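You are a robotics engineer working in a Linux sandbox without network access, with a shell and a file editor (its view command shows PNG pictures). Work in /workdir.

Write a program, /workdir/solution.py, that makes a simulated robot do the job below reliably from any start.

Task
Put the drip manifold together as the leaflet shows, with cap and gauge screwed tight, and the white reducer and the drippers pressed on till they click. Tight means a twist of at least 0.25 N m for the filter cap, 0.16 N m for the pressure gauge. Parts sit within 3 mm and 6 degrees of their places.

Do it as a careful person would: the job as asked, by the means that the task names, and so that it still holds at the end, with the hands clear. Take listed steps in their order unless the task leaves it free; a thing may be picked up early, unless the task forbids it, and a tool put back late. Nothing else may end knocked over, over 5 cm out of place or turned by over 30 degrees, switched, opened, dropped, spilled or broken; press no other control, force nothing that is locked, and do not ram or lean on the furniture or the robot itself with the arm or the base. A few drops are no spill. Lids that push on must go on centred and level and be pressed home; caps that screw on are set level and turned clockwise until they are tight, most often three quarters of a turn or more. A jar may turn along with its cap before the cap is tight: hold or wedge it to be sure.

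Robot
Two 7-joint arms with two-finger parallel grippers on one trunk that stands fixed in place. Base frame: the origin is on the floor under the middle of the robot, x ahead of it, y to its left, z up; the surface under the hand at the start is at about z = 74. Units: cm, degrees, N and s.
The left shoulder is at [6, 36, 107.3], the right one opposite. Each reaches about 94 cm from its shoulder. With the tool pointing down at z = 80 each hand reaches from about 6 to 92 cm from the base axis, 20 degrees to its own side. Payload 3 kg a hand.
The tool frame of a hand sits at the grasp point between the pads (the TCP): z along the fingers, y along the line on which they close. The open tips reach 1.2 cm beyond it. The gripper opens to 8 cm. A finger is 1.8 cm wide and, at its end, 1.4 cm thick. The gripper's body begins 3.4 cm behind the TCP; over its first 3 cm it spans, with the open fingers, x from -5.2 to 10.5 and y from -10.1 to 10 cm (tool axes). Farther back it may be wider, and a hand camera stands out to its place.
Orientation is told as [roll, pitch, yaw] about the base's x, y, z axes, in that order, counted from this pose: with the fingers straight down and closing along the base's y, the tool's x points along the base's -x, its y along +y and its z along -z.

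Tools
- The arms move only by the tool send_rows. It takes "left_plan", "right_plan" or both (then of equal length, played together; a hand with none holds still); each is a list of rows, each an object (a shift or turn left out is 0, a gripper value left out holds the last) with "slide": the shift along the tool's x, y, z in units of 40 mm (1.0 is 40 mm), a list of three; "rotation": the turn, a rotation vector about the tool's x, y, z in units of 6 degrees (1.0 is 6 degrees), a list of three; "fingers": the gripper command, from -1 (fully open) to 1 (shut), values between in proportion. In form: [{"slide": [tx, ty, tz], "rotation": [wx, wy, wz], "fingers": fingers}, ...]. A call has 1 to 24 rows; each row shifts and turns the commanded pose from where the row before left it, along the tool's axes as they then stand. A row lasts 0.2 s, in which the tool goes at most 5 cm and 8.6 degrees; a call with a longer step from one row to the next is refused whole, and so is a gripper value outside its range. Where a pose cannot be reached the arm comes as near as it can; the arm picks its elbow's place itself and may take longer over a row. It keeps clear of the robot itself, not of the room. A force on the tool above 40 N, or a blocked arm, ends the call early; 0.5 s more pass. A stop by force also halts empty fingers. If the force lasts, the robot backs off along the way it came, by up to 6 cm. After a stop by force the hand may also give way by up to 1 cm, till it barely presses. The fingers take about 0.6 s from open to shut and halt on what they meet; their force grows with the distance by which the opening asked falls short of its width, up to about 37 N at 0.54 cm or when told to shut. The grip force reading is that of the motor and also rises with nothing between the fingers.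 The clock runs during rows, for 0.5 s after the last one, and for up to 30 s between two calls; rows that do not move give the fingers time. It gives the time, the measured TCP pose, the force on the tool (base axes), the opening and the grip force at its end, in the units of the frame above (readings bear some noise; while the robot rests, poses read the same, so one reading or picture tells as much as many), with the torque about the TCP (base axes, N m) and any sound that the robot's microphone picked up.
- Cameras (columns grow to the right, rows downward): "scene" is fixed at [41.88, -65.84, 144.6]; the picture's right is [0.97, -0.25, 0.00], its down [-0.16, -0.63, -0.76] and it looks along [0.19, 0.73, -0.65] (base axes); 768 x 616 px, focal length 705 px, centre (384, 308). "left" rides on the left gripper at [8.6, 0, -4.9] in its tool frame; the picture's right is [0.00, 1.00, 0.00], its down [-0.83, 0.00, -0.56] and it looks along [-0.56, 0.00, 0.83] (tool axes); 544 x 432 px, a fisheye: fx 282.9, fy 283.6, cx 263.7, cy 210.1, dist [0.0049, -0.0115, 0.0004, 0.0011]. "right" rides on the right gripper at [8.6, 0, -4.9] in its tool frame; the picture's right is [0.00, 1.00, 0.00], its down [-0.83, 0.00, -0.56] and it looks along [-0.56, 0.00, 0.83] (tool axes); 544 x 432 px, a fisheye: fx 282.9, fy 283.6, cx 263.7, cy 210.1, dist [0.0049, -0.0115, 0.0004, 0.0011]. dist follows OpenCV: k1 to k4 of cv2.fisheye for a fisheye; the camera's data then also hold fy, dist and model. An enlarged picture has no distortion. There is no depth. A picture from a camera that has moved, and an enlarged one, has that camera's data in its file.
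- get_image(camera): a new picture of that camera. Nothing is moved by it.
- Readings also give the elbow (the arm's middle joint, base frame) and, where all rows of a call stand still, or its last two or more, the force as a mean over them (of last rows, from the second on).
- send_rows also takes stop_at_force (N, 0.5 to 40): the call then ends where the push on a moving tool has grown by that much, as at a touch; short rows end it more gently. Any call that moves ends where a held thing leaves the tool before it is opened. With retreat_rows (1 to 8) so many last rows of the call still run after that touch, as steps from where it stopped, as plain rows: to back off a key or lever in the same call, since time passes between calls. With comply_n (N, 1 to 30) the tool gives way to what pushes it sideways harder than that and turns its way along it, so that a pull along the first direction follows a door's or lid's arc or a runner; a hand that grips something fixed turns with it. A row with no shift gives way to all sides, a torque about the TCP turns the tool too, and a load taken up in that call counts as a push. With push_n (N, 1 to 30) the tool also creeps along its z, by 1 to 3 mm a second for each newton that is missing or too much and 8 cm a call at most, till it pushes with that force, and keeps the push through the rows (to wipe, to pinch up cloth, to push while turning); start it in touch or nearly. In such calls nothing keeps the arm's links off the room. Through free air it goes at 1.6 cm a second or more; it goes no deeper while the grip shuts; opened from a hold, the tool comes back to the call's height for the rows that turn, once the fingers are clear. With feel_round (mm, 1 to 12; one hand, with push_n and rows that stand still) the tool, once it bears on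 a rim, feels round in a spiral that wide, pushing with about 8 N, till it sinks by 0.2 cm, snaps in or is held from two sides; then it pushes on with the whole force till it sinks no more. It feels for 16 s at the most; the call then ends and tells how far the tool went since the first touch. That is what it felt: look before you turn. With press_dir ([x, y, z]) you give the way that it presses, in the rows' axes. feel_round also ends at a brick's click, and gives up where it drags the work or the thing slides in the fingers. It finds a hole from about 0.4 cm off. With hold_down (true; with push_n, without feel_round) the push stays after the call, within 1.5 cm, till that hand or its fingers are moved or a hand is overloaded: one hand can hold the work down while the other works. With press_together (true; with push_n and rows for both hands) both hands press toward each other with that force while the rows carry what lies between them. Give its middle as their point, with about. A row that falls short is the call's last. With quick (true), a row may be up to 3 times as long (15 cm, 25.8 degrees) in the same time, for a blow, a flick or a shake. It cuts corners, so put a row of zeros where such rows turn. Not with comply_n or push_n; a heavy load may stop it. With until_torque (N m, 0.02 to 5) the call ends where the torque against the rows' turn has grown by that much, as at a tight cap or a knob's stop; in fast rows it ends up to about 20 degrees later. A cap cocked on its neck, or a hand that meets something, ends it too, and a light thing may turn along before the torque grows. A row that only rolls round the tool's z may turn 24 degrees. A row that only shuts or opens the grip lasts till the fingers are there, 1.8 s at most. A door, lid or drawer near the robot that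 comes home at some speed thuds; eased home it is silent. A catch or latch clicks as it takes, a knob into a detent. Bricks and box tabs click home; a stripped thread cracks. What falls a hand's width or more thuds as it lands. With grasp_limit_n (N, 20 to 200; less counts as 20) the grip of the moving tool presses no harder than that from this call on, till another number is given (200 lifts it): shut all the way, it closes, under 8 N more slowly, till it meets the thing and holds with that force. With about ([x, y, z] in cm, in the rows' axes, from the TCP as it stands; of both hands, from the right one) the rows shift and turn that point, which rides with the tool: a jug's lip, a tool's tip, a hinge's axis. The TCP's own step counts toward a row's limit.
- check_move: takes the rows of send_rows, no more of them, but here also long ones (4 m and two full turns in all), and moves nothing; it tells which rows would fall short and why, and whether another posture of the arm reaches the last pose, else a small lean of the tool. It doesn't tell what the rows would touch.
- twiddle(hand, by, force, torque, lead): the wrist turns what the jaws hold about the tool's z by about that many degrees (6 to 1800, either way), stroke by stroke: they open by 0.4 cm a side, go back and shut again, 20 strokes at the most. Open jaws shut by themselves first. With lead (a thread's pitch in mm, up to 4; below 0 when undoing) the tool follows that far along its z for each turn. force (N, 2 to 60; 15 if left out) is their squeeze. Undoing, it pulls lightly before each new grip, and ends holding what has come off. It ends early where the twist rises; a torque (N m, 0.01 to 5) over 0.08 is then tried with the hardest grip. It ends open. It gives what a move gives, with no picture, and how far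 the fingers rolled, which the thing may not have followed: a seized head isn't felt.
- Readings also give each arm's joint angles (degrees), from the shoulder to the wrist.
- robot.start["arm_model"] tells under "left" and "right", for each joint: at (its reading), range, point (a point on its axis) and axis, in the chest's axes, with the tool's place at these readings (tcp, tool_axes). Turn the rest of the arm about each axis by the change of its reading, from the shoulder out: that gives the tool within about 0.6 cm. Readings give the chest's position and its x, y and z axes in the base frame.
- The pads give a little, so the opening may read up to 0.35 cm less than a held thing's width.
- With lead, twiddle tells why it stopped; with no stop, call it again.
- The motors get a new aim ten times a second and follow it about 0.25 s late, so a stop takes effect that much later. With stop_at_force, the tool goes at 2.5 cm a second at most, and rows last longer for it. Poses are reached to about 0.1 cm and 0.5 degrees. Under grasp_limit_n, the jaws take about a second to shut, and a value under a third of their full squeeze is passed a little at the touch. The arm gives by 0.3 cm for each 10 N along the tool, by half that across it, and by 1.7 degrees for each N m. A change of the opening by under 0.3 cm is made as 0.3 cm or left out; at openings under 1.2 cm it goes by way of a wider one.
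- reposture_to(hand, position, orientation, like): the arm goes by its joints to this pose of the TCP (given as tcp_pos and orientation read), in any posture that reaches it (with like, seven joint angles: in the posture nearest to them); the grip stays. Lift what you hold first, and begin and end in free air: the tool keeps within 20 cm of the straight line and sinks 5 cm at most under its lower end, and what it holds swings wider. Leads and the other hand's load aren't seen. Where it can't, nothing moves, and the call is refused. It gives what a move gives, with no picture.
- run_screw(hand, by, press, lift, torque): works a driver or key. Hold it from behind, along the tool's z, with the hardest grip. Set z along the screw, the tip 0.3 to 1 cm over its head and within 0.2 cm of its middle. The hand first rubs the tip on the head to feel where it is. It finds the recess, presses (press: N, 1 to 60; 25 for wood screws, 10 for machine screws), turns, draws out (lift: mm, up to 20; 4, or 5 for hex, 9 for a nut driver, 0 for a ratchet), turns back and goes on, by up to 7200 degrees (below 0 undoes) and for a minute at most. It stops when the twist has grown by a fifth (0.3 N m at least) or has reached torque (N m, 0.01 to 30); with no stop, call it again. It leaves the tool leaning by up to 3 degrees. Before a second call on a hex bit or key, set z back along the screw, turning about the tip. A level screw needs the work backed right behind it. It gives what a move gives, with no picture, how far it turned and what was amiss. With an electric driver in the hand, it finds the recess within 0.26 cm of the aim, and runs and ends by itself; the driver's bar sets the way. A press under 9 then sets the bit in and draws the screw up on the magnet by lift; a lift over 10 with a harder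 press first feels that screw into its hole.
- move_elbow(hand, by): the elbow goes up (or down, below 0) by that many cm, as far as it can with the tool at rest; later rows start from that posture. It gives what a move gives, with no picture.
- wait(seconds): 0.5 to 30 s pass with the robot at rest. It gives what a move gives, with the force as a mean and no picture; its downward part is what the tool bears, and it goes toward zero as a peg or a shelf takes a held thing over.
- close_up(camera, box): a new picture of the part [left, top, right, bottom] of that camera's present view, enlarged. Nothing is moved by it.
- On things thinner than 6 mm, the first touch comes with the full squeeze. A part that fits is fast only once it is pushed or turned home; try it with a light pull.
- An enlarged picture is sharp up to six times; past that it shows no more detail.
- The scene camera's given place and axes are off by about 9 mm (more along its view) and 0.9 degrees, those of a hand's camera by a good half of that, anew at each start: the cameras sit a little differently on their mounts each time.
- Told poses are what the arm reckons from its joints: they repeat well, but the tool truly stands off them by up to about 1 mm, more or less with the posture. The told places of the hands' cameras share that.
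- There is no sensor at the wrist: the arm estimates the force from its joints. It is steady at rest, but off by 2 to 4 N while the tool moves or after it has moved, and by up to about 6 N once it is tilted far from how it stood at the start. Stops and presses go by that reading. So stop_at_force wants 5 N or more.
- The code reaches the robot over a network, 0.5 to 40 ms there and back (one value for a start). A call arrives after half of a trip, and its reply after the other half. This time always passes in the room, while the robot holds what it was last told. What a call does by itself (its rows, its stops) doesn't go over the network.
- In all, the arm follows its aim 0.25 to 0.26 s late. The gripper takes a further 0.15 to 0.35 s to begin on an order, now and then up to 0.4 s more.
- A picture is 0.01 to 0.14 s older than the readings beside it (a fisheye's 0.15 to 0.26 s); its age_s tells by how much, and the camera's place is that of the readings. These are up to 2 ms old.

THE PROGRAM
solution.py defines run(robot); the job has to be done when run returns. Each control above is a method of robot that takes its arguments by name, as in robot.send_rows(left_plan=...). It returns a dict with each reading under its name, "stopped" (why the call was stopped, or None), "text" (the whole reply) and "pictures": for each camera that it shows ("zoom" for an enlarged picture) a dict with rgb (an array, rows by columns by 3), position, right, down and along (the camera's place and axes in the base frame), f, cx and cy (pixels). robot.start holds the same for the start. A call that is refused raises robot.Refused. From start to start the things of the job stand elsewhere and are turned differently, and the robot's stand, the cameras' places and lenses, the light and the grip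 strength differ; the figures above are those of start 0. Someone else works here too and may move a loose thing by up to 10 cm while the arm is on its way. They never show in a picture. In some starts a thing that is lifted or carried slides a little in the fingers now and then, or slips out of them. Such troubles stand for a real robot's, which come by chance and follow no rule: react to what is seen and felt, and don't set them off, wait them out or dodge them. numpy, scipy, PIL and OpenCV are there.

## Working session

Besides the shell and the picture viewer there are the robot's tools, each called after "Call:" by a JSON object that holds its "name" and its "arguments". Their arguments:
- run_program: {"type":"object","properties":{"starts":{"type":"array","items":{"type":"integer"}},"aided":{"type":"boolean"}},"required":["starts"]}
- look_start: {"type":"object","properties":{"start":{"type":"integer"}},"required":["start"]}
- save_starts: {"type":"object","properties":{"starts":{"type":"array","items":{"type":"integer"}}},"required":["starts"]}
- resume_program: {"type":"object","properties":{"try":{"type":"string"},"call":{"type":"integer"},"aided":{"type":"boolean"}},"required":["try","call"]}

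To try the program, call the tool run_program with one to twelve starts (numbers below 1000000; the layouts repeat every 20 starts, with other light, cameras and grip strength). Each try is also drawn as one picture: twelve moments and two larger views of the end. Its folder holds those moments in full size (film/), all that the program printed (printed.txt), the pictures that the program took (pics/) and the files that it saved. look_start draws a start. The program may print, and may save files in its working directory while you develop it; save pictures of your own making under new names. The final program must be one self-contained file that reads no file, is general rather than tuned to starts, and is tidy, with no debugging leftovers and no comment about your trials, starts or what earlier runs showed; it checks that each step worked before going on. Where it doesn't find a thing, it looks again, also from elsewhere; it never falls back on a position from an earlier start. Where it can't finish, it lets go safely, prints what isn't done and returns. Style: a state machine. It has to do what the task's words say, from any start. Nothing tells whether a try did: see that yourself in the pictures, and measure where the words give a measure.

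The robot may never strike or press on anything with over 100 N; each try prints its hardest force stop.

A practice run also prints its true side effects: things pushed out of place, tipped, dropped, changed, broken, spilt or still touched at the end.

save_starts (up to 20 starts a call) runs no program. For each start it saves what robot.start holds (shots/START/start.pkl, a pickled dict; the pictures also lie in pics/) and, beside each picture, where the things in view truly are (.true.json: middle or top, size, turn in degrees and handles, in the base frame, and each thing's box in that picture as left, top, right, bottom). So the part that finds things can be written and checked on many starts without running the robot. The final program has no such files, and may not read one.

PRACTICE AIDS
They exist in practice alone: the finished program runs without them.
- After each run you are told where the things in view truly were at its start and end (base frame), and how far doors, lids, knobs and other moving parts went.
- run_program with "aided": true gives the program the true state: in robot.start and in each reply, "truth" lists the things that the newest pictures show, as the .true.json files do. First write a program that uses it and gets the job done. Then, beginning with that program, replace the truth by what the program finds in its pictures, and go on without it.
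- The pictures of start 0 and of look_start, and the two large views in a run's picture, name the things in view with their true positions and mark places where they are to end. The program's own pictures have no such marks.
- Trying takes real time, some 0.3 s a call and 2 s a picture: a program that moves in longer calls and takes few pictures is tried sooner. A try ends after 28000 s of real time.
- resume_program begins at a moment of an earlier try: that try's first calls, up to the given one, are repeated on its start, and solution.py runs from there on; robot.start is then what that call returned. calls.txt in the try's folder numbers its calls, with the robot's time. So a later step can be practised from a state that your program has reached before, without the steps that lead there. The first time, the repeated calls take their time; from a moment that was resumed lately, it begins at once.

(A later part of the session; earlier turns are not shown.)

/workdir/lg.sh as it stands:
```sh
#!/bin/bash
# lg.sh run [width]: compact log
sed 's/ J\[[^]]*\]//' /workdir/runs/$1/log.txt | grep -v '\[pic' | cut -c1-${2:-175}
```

Call:
{"name": "run_program", "arguments": {"starts": [200,221,242,263]}}

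```text
start 200: the program ran to its end; ended at 1228 s after 642 calls; force stops 1, the hardest at 40 N; side effects: none; picture: runs/029_start200/film.png
truly, at the start (base frame, cm): mesh filter middle [77.0, 27.6, 77.0], turned -164.0 degrees; rubber seal middle [63.0, 37.2, 76.2], turned -90.0 degrees; filter cap middle [65.3, 5.8, 75.9], turned -45.0 degrees; pressure gauge middle [59.9, 18.5, 75.6], turned -138.0 degrees; pressure reducer middle [50.8, 41.7, 75.5], turned -111.0 degrees; dripper middle [72.3, -31.9, 75.0], turned -36.0 degrees; dripper middle [56.6, -9.3, 75.0], turned 48.0 degrees; dripper middle [76.0, -17.9, 75.0], turned 51.0 degrees; dripper middle [76.6, -22.6, 75.0], turned -125.0 degrees; dripper middle [68.1, -8.1, 75.0], turned -122.0 degrees; dripper middle [63.7, -10.8, 75.0], turned -42.0 degrees
truly, at the end (base frame, cm): rubber seal middle [74.1, 16.9, 80.6], turned -116.0 degrees; filter cap middle [74.0, 17.0, 82.8], turned -172.0 degrees; pressure gauge middle [74.0, 10.8, 81.0], turned 177.0 degrees; pressure reducer middle [74.0, 23.0, 82.5], turned -146.0 degrees; dripper middle [76.2, 5.4, 80.6], turned -49.0 degrees; dripper middle [71.8, 1.2, 80.6], turned 127.0 degrees; dripper middle [71.8, 5.4, 80.6], turned -72.0 degrees; dripper middle [76.2, -3.0, 80.6], turned 48.0 degrees; dripper middle [71.8, -3.0, 80.6], turned -28.0 degrees; dripper middle [76.2, 1.2, 80.6], turned -40.0 degrees
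300 the cap resists with 0.38 N m
451 the gauge resists with 0.26 N m
730 trouble in PRESS: the red dripper did not click
756 trouble in PRESS: the red dripper did not click
782 trouble in PRESS: the red dripper did not click
835 trouble in HAND_OVER: stopped in row 4 (right hand): the force on the tool passed its limit at 40 N (the readi
1228 The manifold is put together.
robot 1228 s, real 2986 s, cpu 100 s, 110 pics

start 221: the program ran to its end; ended at 1079 s after 557 calls; force stops 2, the hardest at 42 N; side effects: none; picture: runs/029_start221/film.png
truly, at the start (base frame, cm): mesh filter middle [78.6, 23.1, 77.0], turned 140.0 degrees; rubber seal middle [58.0, 37.2, 76.2], turned -90.0 degrees; filter cap middle [67.4, 40.5, 75.9], turned 146.0 degrees; pressure gauge middle [50.0, -1.5, 75.6], turned 36.0 degrees; pressure reducer middle [55.8, 18.5, 75.5], turned -153.0 degrees; dripper middle [75.5, 11.8, 75.1], turned 11.0 degrees; dripper middle [62.0, 20.3, 75.0], turned -106.0 degrees; dripper middle [78.0, -13.5, 75.0], turned -38.0 degrees; dripper middle [71.0, -22.9, 75.0], turned -114.0 degrees; dripper middle [58.8, -0.5, 75.0], turned -115.0 degrees; dripper middle [78.4, -33.3, 75.0], turned 162.0 degrees
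truly, at the end (base frame, cm): rubber seal middle [69.0, 17.0, 80.6], turned -122.0 degrees; filter cap middle [69.0, 17.0, 82.8], turned -145.0 degrees; pressure gauge middle [69.0, 10.8, 81.0], turned 0.0 degrees; pressure reducer middle [69.0, 23.0, 82.5], turned -137.0 degrees; dripper middle [71.2, 5.4, 80.6], turned -57.0 degrees; dripper middle [66.8, 1.2, 80.6], turned 58.0 degrees; dripper middle [71.2, -3.0, 80.6], turned 29.0 degrees; dripper middle [66.8, 5.4, 80.6], turned 95.0 degrees; dripper middle [66.8, -3.0, 80.6], turned -35.0 degrees; dripper middle [71.2, 1.2, 80.6], turned 55.0 degrees
296 the cap resists with 0.49 N m
433 the gauge resists with 0.27 N m
756 trouble in PICK: the fingers missed the green dripper
853 trouble in PICK: the fingers missed the yellow dripper
879 trouble in PICK: the fingers missed the yellow dripper
1079 The manifold is put together.
robot 1079 s, real 2494 s, cpu 90 s, 106 pics

start 242: the program ran to its end; ended at 921 s after 506 calls; force stops 3, the hardest at 43 N; side effects: none; picture: runs/029_start242/film.png
truly, at the start (base frame, cm): mesh filter middle [75.0, 27.0, 77.0], turned 78.0 degrees; rubber seal middle [58.0, 17.2, 76.2], turned -90.0 degrees; filter cap middle [69.8, 14.0, 75.9], turned 72.0 degrees; pressure gauge middle [69.2, 28.9, 75.6], turned 11.0 degrees; pressure reducer middle [48.2, 5.6, 75.5], turned -138.0 degrees; dripper middle [54.6, -20.2, 75.0], turned 48.0 degrees; dripper middle [63.2, -27.8, 75.0], turned -30.0 degrees; dripper middle [72.0, -32.7, 75.0], turned -151.0 degrees; dripper middle [60.1, -4.2, 75.0], turned -83.0 degrees; dripper middle [50.7, -40.5, 75.0], turned -179.0 degrees; dripper middle [52.4, -33.4, 75.0], turned 145.0 degrees
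truly, at the end (base frame, cm): rubber seal middle [69.0, -3.0, 80.6], turned -132.0 degrees; filter cap middle [69.0, -3.0, 82.8], turned 94.0 degrees; pressure gauge middle [69.0, -9.2, 81.0], turned -30.0 degrees; pressure reducer middle [69.0, 3.0, 82.5], turned -143.0 degrees; dripper middle [50.4, -0.8, 75.0], turned -47.0 degrees; dripper middle [63.2, -27.8, 75.0], turned -30.0 degrees; dripper middle [72.0, -32.7, 75.0], turned -151.0 degrees; dripper middle [60.1, -4.2, 75.0], turned -83.0 degrees; dripper middle [50.7, -40.5, 75.0], turned -179.0 degrees; dripper middle [52.4, -33.4, 75.0], turned 145.0 degrees
241 the cap resists with 0.33 N m
378 the gauge resists with 0.40 N m
478 trouble in HAND_OVER: stopped in row 4 (right hand): the force on the tool passed its limit at 40 N (the readi
511 trouble in PRESS: the red dripper did not click
536 trouble in PRESS: the red dripper did not click
634 trouble in PRESS: the red dripper did not click
659 trouble in PRESS: the red dripper did not click
683 trouble in PRESS: the red dripper did not click
781 trouble in PRESS: the red dripper did not click
805 trouble in PRESS: the red dripper did not click
830 trouble in PRESS: the red dripper did not click
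909 trouble in BRING: the red dripper slipped out of the fingers
920 Not fitted: red dripper, red dripper, green dripper, green dripper, yellow dripper, yellow dripper
robot 920 s, real 2211 s, cpu 68 s, 78 pics

start 263: the program ran to its end; ended at 314 s after 161 calls; force stops 0; side effects: none; picture: runs/029_start263/film.png
truly, at the start (base frame, cm): mesh filter middle [71.5, 26.7, 77.0], turned 91.0 degrees; rubber seal middle [63.0, 22.2, 76.2], turned -90.0 degrees; filter cap middle [51.6, 8.6, 75.9], turned 155.0 degrees; pressure gauge middle [55.8, 26.9, 75.6], turned -53.0 degrees; pressure reducer middle [83.6, 21.2, 75.5], turned -21.0 degrees; dripper middle [55.9, -4.4, 75.0], turned 6.0 degrees; dripper middle [68.3, -21.8, 75.0], turned 78.0 degrees; dripper middle [81.5, -31.0, 75.0], turned 52.0 degrees; dripper middle [64.2, -24.7, 75.0], turned -83.0 degrees; dripper middle [90.9, -39.6, 75.0], turned -94.0 degrees; dripper middle [59.2, -35.5, 75.0], turned 115.0 degrees
truly, at the end (base frame, cm): mesh filter middle [74.1, 2.1, 81.0], turned 50.0 degrees; rubber seal middle [74.3, 2.1, 81.9], turned -125.0 degrees; filter cap middle [51.6, 8.6, 75.9], turned 155.0 degrees; pressure gauge middle [55.8, 26.9, 75.6], turned -53.0 degrees; pressure reducer middle [83.6, 21.2, 75.5], turned -21.0 degrees; dripper middle [55.9, -4.4, 75.0], turned 6.0 degrees; dripper middle [68.3, -21.8, 75.0], turned 78.0 degrees; dripper middle [81.5, -31.0, 75.0], turned 52.0 degrees; dripper middle [64.2, -24.7, 75.0], turned -83.0 degrees; dripper middle [90.9, -39.6, 75.0], turned -94.0 degrees; dripper middle [59.2, -35.5, 75.0], turned 115.0 degrees
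314 Not fitted: seal, cap, gauge, reducer, red dripper, red dripper, green dripper, green dripper, yellow dripper, yellow drip
robot 314 s, real 621 s, cpu 34 s, 43 pics
```

```bash
cd /workdir; ./lg.sh 029_start242 210 | awk '$1>=455 && $1<=560' | grep -v "fits"; echo; echo "######## 263"; ./lg.sh 029_start263 200 | awk '$1>=165' | grep -v fits | head -70
```

```text
 457.4 feel L [ 54.93 -18.66  75.27] y-102 t0 F[-1.2  2.9  1.7] M[-0.3  -0.08  0.05] w2.80 short 0.08 
 459.1 grip 0.0 L [ 54.93 -18.66  75.28] y-102 t0 F[-1.2  2.9  1.7] M[-0.3  -0.08  0.05] w0.66
 461.2 move L [ 54.88 -18.69  78.8 ] y-102 t0 F[ 0.7  1.1 -1.2] M[-0.09 -0.02 -0.1 ] w0.66  
 461.2 == HAND_OVER red dripper
 464.3 move L [48.03 -0.01 82.08] y-90 t-45 F[-0.3  2.3  0. ] M[-0.17  0.08  0.1 ] w0.66  
 468.9 move R [47.96 -7.62 89.1 ] y90 t-45 F[-0.9 -0.3  1.1] M[-0.02  0.09  0.15] w3.40  
 470.2 move R [47.99 -5.19 86.65] y90 t-45 F[-1.5 -0.1  0.4] M[0.19 0.12 0.06] w3.40  
 470.2 by taker 0.98 [ 0.42  0.01 -0.53] turn 0.3 [-1.31  0.01 -0.12] [-1.    0.   -0.01]
 470.2 gap between hands -0.09
 472.3 move R [48.04 -3.08 85.27] y90 t-45 F[-2.8 -0.1  0.5] M[-0.1   0.02  0.05] w3.40  
 474.6 feel R [48.05 -1.46 83.65] y90 t-45 F[-2.1 -2.9  3.2] M[0.   0.13 0.07] w3.38 short 0.12 
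 476.1 grip 0.0 R [48.04 -1.45 83.64] y90 t-45 F[-2.4 -3.5  3.6] M[0.   0.05 0.07] w1.92
 477.2 grip 2.9 L [47.99  0.04 82.03] y-90 t-45 F[-1.3  3.3 -1.7] M[-0.18  0.14  0.02] w2.84
 478.5 move L [47.99  1.19 83.17] y-90 t-45 F[-0.2  1.  -0.5] M[-0.25  0.02  0.01] w2.86 stopped in row 4 (right hand): the force on the tool passed its limit at 40 N (the readings are from after the stop); the
 478.5 PRINT trouble in HAND_OVER: stopped in row 4 (right hand): the force on the tool passed its limit at 40 N (the readings are from after the stop); the commanded pose is now the measured one
 478.5 == RECOVER red dripper
 479.2 grip 0.0 R [48.04 -1.28 83.72] y90 t-45 F[-1.5 -0.1 -0.3] M[-0.02  0.2  -0.11] w1.92
 485.6 move L [63.06 50.01 97.94] y-0 t0 F[-0.5  1.6  0. ] M[-0.14 -0.21 -0.01] w7.96  
 491.9 move R [ 62.95 -50.01  97.81] y-0 t0 F[0.7 1.1 0.5] M[-0.04  0.35  0.04] w1.92  OFF 0.20 0.2
 491.9 == BRING red dripper
 495.5 move R [ 71.11 -14.48  85.9 ] y64 t-0 F[ 1.2 -1.   0.3] M[0.06 0.26 0.05] w1.92  OFF 0.20 0.4
 495.5 in hand 1.03 [ 0.28  0.01 -0.26] turn 0.7 [0.29 0.01 0.59] [ 0.01 -0.   -1.  ]
 497.7 move R [ 71.39 -14.36  83.  ] y63 t-0 F[ 2.  -0.4  0.7] M[0.11 0.46 0.02] w1.92  
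 500.0 feel R [ 71.4  -14.29  81.26] y63 t1 F[0.7 0.9 2.2] M[0.09 0.24 0.05] w1.92 short 0.34 stopped in row 9 (right hand): the force on the tool changed by as muc
 501.3 feel R [ 71.39 -14.3   81.26] y63 t1 F[0.8 0.9 1.9] M[0.08 0.24 0.09] w1.92 short 0.34 stopped in row 2 (right hand): the force on the tool changed by as muc
 501.3 bears at 0.14
 501.3 == PRESS red dripper
 502.5 grip 0.0 R [ 71.39 -14.29  81.26] y63 t1 F[0.8 0.6 1.5] M[0.06 0.22 0.1 ] w1.90
 503.4 press 0.7 height 0.11 R [ 71.43 -14.26  81.23] y63 t1 F[-5.4 -1.7 14.5] M[0.01 0.34 0.1 ] w1.90 
 504.1 press 0.9 height 0.11 R [ 71.43 -14.26  81.23] y63 t1 F[-6.6 -0.7 17.8] M[0.01 0.35 0.1 ] w1.90 
 504.8 press 1.2 height 0.01 R [ 71.43 -14.25  81.13] y63 t1 F[-8.  -1.6 22.2] M[0.08 0.38 0.29] w1.90 
 505.6 press 1.4 height 0.01 R [ 71.43 -14.25  81.13] y63 t1 F[-10.3  -2.8  27.3] M[0.06 0.48 0.29] w1.90 
 506.3 press 1.7 height 0.01 R [ 71.44 -14.25  81.13] y63 t1 F[-12.2  -3.7  31.1] M[0.08 0.52 0.29] w1.90 
 507.0 press 1.9 height 0.01 R [ 71.44 -14.25  81.13] y63 t1 F[-14.7  -4.4  37.2] M[0.04 0.62 0.31] w1.90 
 509.1 feel R [ 71.42 -14.24  81.27] y63 t1 F[ 0.5 -0.8  1.9] M[-0.05  0.1   0.15] w1.90 short 0.47 stopped in row 4 (right hand): the force on the tool changed by as muc
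 511.2 feel R [ 71.44 -14.23  81.75] y63 t1 F[ 1.  -0.5 -0.3] M[-0.04  0.31  0.17] w1.90 short 0.02 
 511.2 PRINT trouble in PRESS: the red dripper did not click
 511.2 == RECOVER red dripper
 512.5 grip 0.0 R [ 71.44 -14.23  81.74] y63 t1 F[ 1.1 -0.5 -0.5] M[-0.02  0.3   0.17] w1.92
 517.7 move R [ 63.   -50.02  97.95] y0 t-0 F[ 1.4  0.6 -0.3] M[-0.06  0.37  0.01] w1.92  
 517.7 == BRING red dripper
 521.3 move R [ 71.43 -14.38  85.45] y63 t1 F[ 2.3 -2.  -0.1] M[0.33 0.36 0.02] w1.92  
 521.3 in hand 1.03 [-0.    0.    0.01] turn 0.1 [0.28 0.01 0.6 ] [ 0.01 -0.   -1.  ]
 523.0 move R [ 71.38 -14.35  82.97] y63 t0 F[ 1.3 -0.3  1.2] M[0.08 0.46 0.14] w1.92  
 525.6 feel R [ 71.39 -14.31  81.25] y63 t0 F[ 1.  -0.2  1.6] M[-0.03  0.32  0.08] w1.92 short 0.32 stopped in row 10 (right hand): the force on the tool changed by as mu
 526.6 feel R [ 71.41 -14.29  81.25] y63 t0 F[ 1.  -0.5  1.7] M[-0.06  0.34  0.14] w1.92 short 0.33 stopped in row 2 (right hand): the force on the tool changed by as muc
 526.6 bears at 0.12
 526.6 == PRESS red dripper
 527.8 grip 0.0 R [ 71.41 -14.29  81.25] y63 t0 F[ 1.2 -0.8  1.3] M[-0.04  0.36  0.14] w1.90
 528.7 press 0.7 height 0.09 R [ 71.43 -14.27  81.22] y63 t0 F[-4.9 -2.7 14.4] M[-0.14  0.47  0.1 ] w1.90 
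 529.5 press 0.9 height 0.08 R [ 71.43 -14.26  81.21] y63 t0 F[-6.8 -3.4 17.9] M[-0.16  0.52  0.11] w1.90 
 530.2 press 1.2 height 0.03 R [ 71.44 -14.23  81.16] y63 t0 F[-7.  -4.  21.5] M[-0.07  0.63  0.09] w1.90 
 530.9 press 1.4 height 0.03 R [ 71.45 -14.23  81.16] y63 t0 F[-10.9  -3.9  27.4] M[-0.07  0.68  0.07] w1.90 
 531.6 press 1.7 height 0.03 R [ 71.45 -14.23  81.16] y63 t0 F[-12.1  -4.6  30.9] M[-0.09  0.75  0.06] w1.90 
 532.4 press 1.9 height 0.03 R [ 71.45 -14.23  81.16] y63 t0 F[-14.9  -5.5  36.7] M[-0.13  0.83  0.06] w1.90 
 534.3 feel R [ 71.41 -14.23  81.27] y63 t0 F[ 0.6 -0.7  1.2] M[0.03 0.45 0.09] w1.90 short 0.49 stopped in row 4 (right hand): the force on the tool changed by as muc
 536.4 feel R [ 71.44 -14.25  81.81] y63 t0 F[-0.2 -0.6 -0.4] M[0.01 0.5  0.04] w1.90 short 0.05 
 536.4 PRINT trouble in PRESS: the red dripper did not click
 536.4 == RECOVER red dripper
 537.6 grip 0.0 R [ 71.44 -14.23  81.7 ] y63 t0 F[-3.4 -0.8  1. ] M[0.01 0.49 0.03] w1.92
 542.9 move R [ 63.12 -50.01  97.95] y0 t0 F[ 2.   1.6 -0.2] M[-0.16  0.26  0.07] w1.92  
 542.9 == SET_DOWN red dripper
 550.3 move R [ 50.07 -20.83  78.1 ] y166 t-22 F[ 1.5 -0.7 -1.2] M[0.18 0.29 0.09] w1.92  
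 552.7 feel R [ 50.03 -20.85  76.6 ] y166 t-22 F[ 1.4 -0.3  1.3] M[0.06 0.1  0.11] w1.92 short 0.10 stopped in row 9 (right hand): the force on the tool changed by as muc
 554.5 grip 3.4 R [ 50.03 -20.85  76.6 ] y166 t-22 F[ 1.1 -0.1  1.1] M[0.04 0.11 0.12] w3.42
 556.6 move R [ 50.03 -20.84  81.09] y166 t-22 F[ 0.9 -0.3 -1.3] M[0.19 0.37 0.01] w3.42  
 556.6 == CHOOSE red dripper
 556.6 chosen red dripper SET_DOWN left c0.2 [ 50.08 -20.93  75.99] y1 t0 l0 w3.40 span2.00 
 556.6 == LOOK red dripper

######## 263
 166.4 feel L [73.93  2.09 81.94] y-89 t0 F[0.8 1.1 0.2] M[-0.04  0.13 -0.05] w6.60 short 0.10 
 167.7 grip 4.8 L [74.06  2.11 81.87] y-89 t0 F[ 3.5  0.  -0.3] M[ 0.1   0.16 -0.01] w4.84
 168.6 grip 6.2 L [73.97  2.09 81.86] y-89 t0 F[0.6 0.1 0.3] M[ 0.09  0.12 -0.03] w6.24
 170.7 move L [73.96  2.07 86.26] y-89 t0 F[ 1.   0.9 -0.1] M[ 0.02  0.26 -0.04] w6.24  
 172.2 grip 4.2 L [73.95  2.07 86.25] y-89 t0 F[ 1.   0.8 -0.3] M[ 0.03  0.25 -0.05] w4.12
 175.9 feel L [74.05  2.05 82.28] y-89 t0 F[0.4 0.8 0.6] M[-0.03  0.01  0.02] w4.14 short 0.10 
 177.7 grip 5.6 L [74.05  2.05 82.27] y-89 t0 F[0.  0.8 0.2] M[-0.03  0.01  0.02] w5.64
 177.7 == CHECK seal
 179.8 move L [73.99  2.04 86.22] y-89 t0 F[ 0.2  1.3 -0.3] M[-0.12  0.08  0.02] w5.64  
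 179.8 check 0.97 [0.26 0.03 1.31] lean 31.3
 183.9 move L [70.75 -0.03 91.93] y-146 t32 F[0.  0.9 0.7] M[-0.31  0.17 -0.18] w8.00  
 183.9 check 0.97 [0.23 0.01 1.33] lean 30.6
 183.9 == TAMP seal
 188.2 move L [73.95  2.07 87.3 ] y-88 t-0 F[ 0.3 -0.7  0. ] M[ 0.22  0.13 -0.01] w6.48  
 192.1 feel L [73.98  2.07 81.87] y-87 t0 F[-0.1  0.8  0.4] M[-0.1   0.13  0.02] w6.48 short 0.04 
 193.7 grip 4.8 L [74.04  2.06 81.89] y-87 t0 F[2.3 0.2 0.9] M[-0.04  0.06  0.02] w4.84
 194.8 grip 6.2 L [73.92  2.04 81.88] y-87 t0 F[0.2 0.7 1.5] M[-0.04  0.12  0.06] w6.24
 196.9 move L [74.    2.11 86.29] y-87 t0 F[-1.  -0.8  0.1] M[-0.01 -0.05 -0.06] w6.24  
 198.2 grip 4.2 L [74.    2.11 86.28] y-87 t0 F[-1.  -0.7  0. ] M[-0.02 -0.04 -0.08] w4.14
 201.9 feel L [73.97  2.09 82.28] y-87 t0 F[ 0.9 -0.4  1.9] M[0.   0.16 0.06] w4.16 short 0.07 
 203.5 grip 5.6 L [73.96  2.1  82.27] y-87 t0 F[ 0.4 -0.3  0.6] M[0.   0.2  0.06] w5.64
 203.5 == CHECK seal
 205.6 move L [73.99  2.09 86.3 ] y-87 t0 F[1.  0.9 0.6] M[-0.02  0.34 -0.07] w5.64  
 205.6 check 0.98 [0.28 0.05 1.31] lean 32.4
 209.6 move L [70.75 -0.1  91.86] y-147 t32 F[0.6 1.7 0.5] M[-0.33  0.24 -0.03] w8.00  
 209.6 check 1.00 [0.27 0.01 1.26] lean 31.3
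 209.6 == TAMP seal
 214.0 move L [73.95  2.12 87.24] y-87 t0 F[-0.4 -0.2  1.4] M[-0.05  0.23 -0.06] w6.50  
 217.7 feel L [73.91  2.07 81.88] y-87 t0 F[1.1 0.9 0.3] M[-0.06  0.13 -0.1 ] w6.50 short 0.10 
 219.0 grip 4.8 L [74.04  2.08 81.9 ] y-87 t0 F[ 4.3  0.8 -0.3] M[-0.13  0.11 -0.08] w4.84
 220.1 grip 6.2 L [73.95  2.08 81.89] y-87 t0 F[0.6 1.  0.4] M[-0.12  0.12 -0.06] w6.24
 222.2 move L [73.97  2.1  86.27] y-87 t0 F[ 0.3 -0.8 -0.2] M[ 0.04  0.12 -0.06] w6.24  
 223.7 grip 4.2 L [73.97  2.09 86.27] y-87 t0 F[ 0.3 -0.7 -0.3] M[ 0.04  0.12 -0.06] w4.14
 227.5 feel L [73.97  2.06 82.26] y-87 t0 F[1.1 0.4 2.3] M[0.   0.04 0.09] w4.16 short 0.07 
 229.1 grip 5.6 L [73.97  2.06 82.26] y-87 t0 F[0.7 0.4 0.5] M[0.02 0.08 0.1 ] w5.64
 229.1 == CHECK seal
 231.2 move L [73.92  2.02 86.25] y-87 t0 F[1.5 0.9 1.1] M[-0.02  0.14 -0.03] w5.64  
 231.2 check 0.98 [0.29 0.04 1.29] lean 32.6
 235.2 move L [70.69 -0.1  91.86] y-146 t32 F[0.6 0.7 0.3] M[-0.05  0.13 -0.13] w8.00  
 235.2 check 0.93 [0.26 0.03 1.34] lean 32.3
 235.2 == TAMP seal
 239.8 move L [74.    2.12 87.24] y-86 t0 F[ 0.3  0.9 -0.5] M[-0.11  0.08  0.13] w6.50  
 243.5 feel L [73.96  2.16 81.94] y-86 t0 F[0.2 0.2 0.8] M[ 0.04  0.15 -0.01] w6.50 short 0.10 
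 244.8 grip 4.8 L [73.99  2.13 82.02] y-86 t0 F[0.3 1.2 1.6] M[-0.04 -0.05  0.01] w4.82
 245.9 grip 6.2 L [73.99  2.12 81.9 ] y-86 t0 F[0.1 1.4 0. ] M[-0.1   0.06  0.03] w6.22
 248.0 move L [73.98  2.07 86.27] y-86 t0 F[0.3 1.7 1.3] M[-0.17  0.04  0.09] w6.22  
 249.3 grip 4.2 L [73.98  2.07 86.27] y-86 t0 F[0.3 1.6 1.3] M[-0.16  0.03  0.09] w4.12
 253.0 feel L [73.99  2.14 82.27] y-86 t0 F[ 0.8 -0.8  0.2] M[ 0.06  0.1  -0.05] w4.12 short 0.06 
 254.8 grip 5.6 L [74.    2.14 82.28] y-86 t0 F[ 0.8 -0.9  0.3] M[ 0.09  0.09 -0.04] w5.62
 254.8 == CHECK seal
 256.9 move L [73.95  2.11 86.28] y-86 t0 F[ 1.2 -0.4  0. ] M[0.05 0.21 0.  ] w5.62  
 256.9 check 0.97 [0.27 0.08 1.32] lean 32.8
 261.2 move L [70.68 -0.04 91.88] y-147 t32 F[ 1.4  1.  -0.3] M[-0.12  0.33 -0.08] w8.00  
 261.2 check 0.99 [0.26 0.03 1.28] lean 32.0
 261.2 == TAMP seal
 265.8 move L [74.01  2.17 87.24] y-85 t0 F[-0.3  0.7 -0.3] M[-0.21  0.2  -0.01] w6.56  
 269.5 feel L [74.02  2.11 81.9 ] y-85 t0 F[0.7 0.2 0.7] M[0.   0.09 0.19] w6.56 short 0.04 
 270.8 grip 4.8 L [74.06  2.13 81.9 ] y-85 t0 F[2.3 1.2 0.8] M[-0.05  0.07  0.17] w4.78
 271.9 grip 6.2 L [73.97  2.12 81.91] y-85 t0 F[ 0.  -0.1  0. ] M[0.1  0.1  0.18] w6.18
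 274.1 move L [73.96  2.14 86.31] y-85 t0 F[0.2 1.  0.3] M[-0.16  0.03 -0.12] w6.18  
 276.2 grip 4.2 L [73.97  2.13 86.31] y-85 t0 F[0.3 1.  0.3] M[-0.16  0.03 -0.11] w4.08
 280.0 feel L [74.    2.14 82.25] y-85 t0 F[0.5 0.3 0.8] M[-0.03  0.04 -0.04] w4.08 short 0.05 
 281.8 grip 5.6 L [74.    2.13 82.25] y-85 t0 F[0.2 0.  0.3] M[-0.02  0.06 -0.05] w5.60
 281.8 == CHECK seal
 283.9 move L [74.    2.16 86.22] y-85 t0 F[0.3 0.6 0.3] M[ 0.05  0.08 -0.14] w5.60  
 283.9 check 0.95 [0.29 0.08 1.29] lean 32.7
 288.1 move L [70.69 -0.06 91.91] y-146 t32 F[1.2 1.1 0.8] M[-0.16  0.34 -0.12] w8.00  
 288.1 check 0.95 [0.27 0.06 1.32] lean 32.3
 288.1 == TAMP seal
 293.0 move L [74.    2.16 87.23] y-83 t0 F[-0.9  0.1  0.1] M[-0.12 -0.1   0.06] w6.48  
```

```bash
cd /workdir; ./lg.sh 029_start263 200 | awk '$1>=120 && $1<166' | grep -v fits; grep -n "pic" runs/029_start263/log.txt | sed -n '26,40p' | cut -c1-100; echo; grep "pic" runs/029_start242/log.txt | awk '{print $2,$3,$4}' | sed -n '48,78p' | tr '\n' ';'; cat show.py
```

```text
 120.9 feel L [44.02 21.05 75.37] y-87 t-0 F[ 0.6 -0.4  0.7] M[ 0.01  0.2  -0.06] w2.32 short 0.12 
 122.7 grip 6.2 L [44.03 21.02 75.48] y-87 t-0 F[ 0.3 -0.3 -1. ] M[ 0.03  0.15 -0.12] w6.20
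 124.8 move L [44.02 21.1  79.89] y-87 t-0 F[-0.4  0.7 -0.2] M[ 0.03  0.   -0.23] w6.20  
 124.8 == CHOOSE seal
 124.8 chosen seal BRING left c0.0 [44.   23.16 75.25] y-0 t0 l0 w1.60 span0.60 seat left t0 c0.0 n1
 124.8 == LOOK seal
 129.5 move L [44.51 21.1  86.27] y9 t15 F[ 0.9 -0.8 -0.1] M[ 0.22  0.06 -0.1 ] w8.00  
 129.5   found seal 1.00 [44.06 20.99 74.23] [-0. -0.  1.]
 129.5   found cap 1.00 [51.63  8.69 75.93] [0. 0. 1.]
 129.5   found gauge 0.95 [55.76 26.93 75.6 ] [-0. -0.  1.]
 129.5 sharpen 1.00 [0.   0.02 0.05] turn 0.0 [44.07 21.01 74.28] [-0. -0.  1.]
 129.5 planned seal BRING left c0.0 [44.07 23.16 75.25] y-0 t-0 l0 w1.60 span0.60 seat left t0 c0.0 n1
 129.5 == PICK seal
 132.4 move L [44.02 23.14 78.74] y0 t0 F[-0.5  1.5  0.5] M[-0.22  0.04  0.18] w2.00  
 133.1 grip 1.6 L [44.03 23.15 78.72] y0 t0 F[-0.4  1.4  0.4] M[-0.21  0.04  0.18] w1.60
 133.1 sharpen 1.00 [-0.01  0.   -0.05] turn 0.1 [44.06 21.01 74.23] [ 0. -0.  1.]
 134.3 move L [44.02 23.14 78.11] y0 t0 F[ 0.6  0.4 -0.5] M[-0.02  0.11  0.09] w1.60  
 136.8 feel L [44.02 23.17 75.33] y0 t0 F[1.1 0.7 1. ] M[-0.07 -0.04  0.04] w1.60 short 0.09 
 138.3 grip 0.0 L [44.02 23.16 75.34] y0 t0 F[0.9 0.4 0.7] M[-0.05 -0.06  0.04] w0.62
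 140.4 move L [44.03 23.15 78.76] y0 t0 F[ 0.2  0.5 -0.3] M[0.   0.12 0.09] w0.62  
 140.4 == BRING seal
 144.0 move L [75.37  3.73 88.75] y-41 t0 F[0.8 1.5 1. ] M[-0.24 -0.03 -0.08] w0.62  
 144.0 in hand 1.03 [ 0.03  0.   -0.05] turn 0.0 [-0.   -2.14  1.06] [ 0. -0. -1.]
 146.2 move L [75.45  3.74 86.26] y-41 t0 F[-0.3  0.9 -0.9] M[-0.02 -0.02 -0.06] w0.62  
 148.1 feel L [75.5   3.73 85.34] y-42 t0 F[-0.5  1.   0.8] M[-0.14  0.02 -0.03] w0.62 short 0.09 
 148.1 bears at 3.70
 148.1 == LAY seal
 149.7 grip 1.6 L [75.57  3.77 85.32] y-42 t0 F[-0.7  0.3  0.4] M[-0.01  0.   -0.02] w1.62
 150.8 == CHECK seal
 152.9 move L [75.54  3.75 89.34] y-42 t0 F[1.1 1.  0.2] M[-0.02  0.19 -0.14] w1.62  
 152.9 check 1.00 [0.24 0.02 1.31] lean 29.7
 158.2 move L [70.7  -0.13 91.94] y-146 t32 F[ 0.8  2.7 -0.2] M[-0.3   0.2  -0.15] w7.96  
 158.2 check 0.99 [0.22 0.01 1.32] lean 30.0
 158.2 == TAMP seal
 162.5 move L [73.94  2.04 87.33] y-89 t0 F[-1.3  0.6  0. ] M[-0.03 -0.18 -0.11] w6.60  
91:   [pic 25 left zoom<sharpen<look]
96:   [pic 26 left zoom<sharpen<pick]
112:   [pic 27 left look<look<run]
116:   [pic 28 left zoom<sharpen<look]
122:   [pic 29 left zoom<sharpen<pick]
130:   [pic 30 left zoom<see_load<bring]
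140:   [pic 31 left zoom<check<run]
143:   [pic 32 left zoom<check<run]
156:   [pic 33 left zoom<check<run]
159:   [pic 34 left zoom<check<run]
172:   [pic 35 left zoom<check<run]
175:   [pic 36 left zoom<check<run]
188:   [pic 37 left zoom<check<run]
191:   [pic 38 left zoom<check<run]
204:   [pic 39 left zoom<check<run]

47 left zoom<check<run];48 left look<look<run];49 left zoom<sharpen<look];50 left zoom<sharpen<pick];51 right zoom<see_load<hand_over];52 right zoom<see_load<bring];53 right zoom<see_load<bring];54 left look<look<run];55 left zoom<sharpen<look];56 left look<look<run];57 left zoom<sharpen<look];58 left zoom<sharpen<pick];59 right zoom<see_load<hand_over];60 right zoom<see_load<bring];61 right zoom<see_load<bring];62 right zoom<see_load<bring];63 left look<look<run];64 left zoom<sharpen<look];65 left look<look<run];66 left zoom<sharpen<look];67 left zoom<sharpen<pick];68 right zoom<see_load<hand_over];69 right zoom<see_load<bring];70 right zoom<see_load<bring];71 right zoom<see_load<bring];72 left look<look<run];73 left zoom<sharpen<look];74 left look<look<run];75 left zoom<sharpen<look];76 left zoom<sharpen<pick];77 right zoom<see_load<hand_over];from dev import *
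# show.py run out cols size idx... : montage of the recorded pictures
run,out,cols,size=sys.argv[1],sys.argv[2],int(sys.argv[3]),int(sys.argv[4])
S=shots(run); idx=[]
for a in sys.argv[5:]:
    if '-' in a[1:]: lo,hi=a.split('-'); idx+=range(int(lo),min(int(hi)+1,len(S)))
    else: idx.append(int(a)%len(S))
ims=[]
for i in idx or range(len(S)):
    im=cv2.imdecode(S[i]['png'],1); k=size/max(im.shape[:2]); im=cv2.resize(im,None,fx=k,fy=k,interpolation=cv2.INTER_AREA)
    c=np.zeros((size,size,3),np.uint8); c[:im.shape[0],:im.shape[1]]=im[:size,:size]
    cv2.putText(c,f"{i} {S[i]['cam'][0]} {S[i]['who'][1]}",(3,14),0,0.45,(255,0,255),1); ims.append(c)
mont(ims,out,cols,1); print(len(S))
```

```bash
cd /workdir; python3 show.py 029_start242 v/a.png 4 450 49 50 51 52 58 59 60 68; python3 show.py 029_start263 v/b.png 4 450 30-37
```

```text
78
43
```

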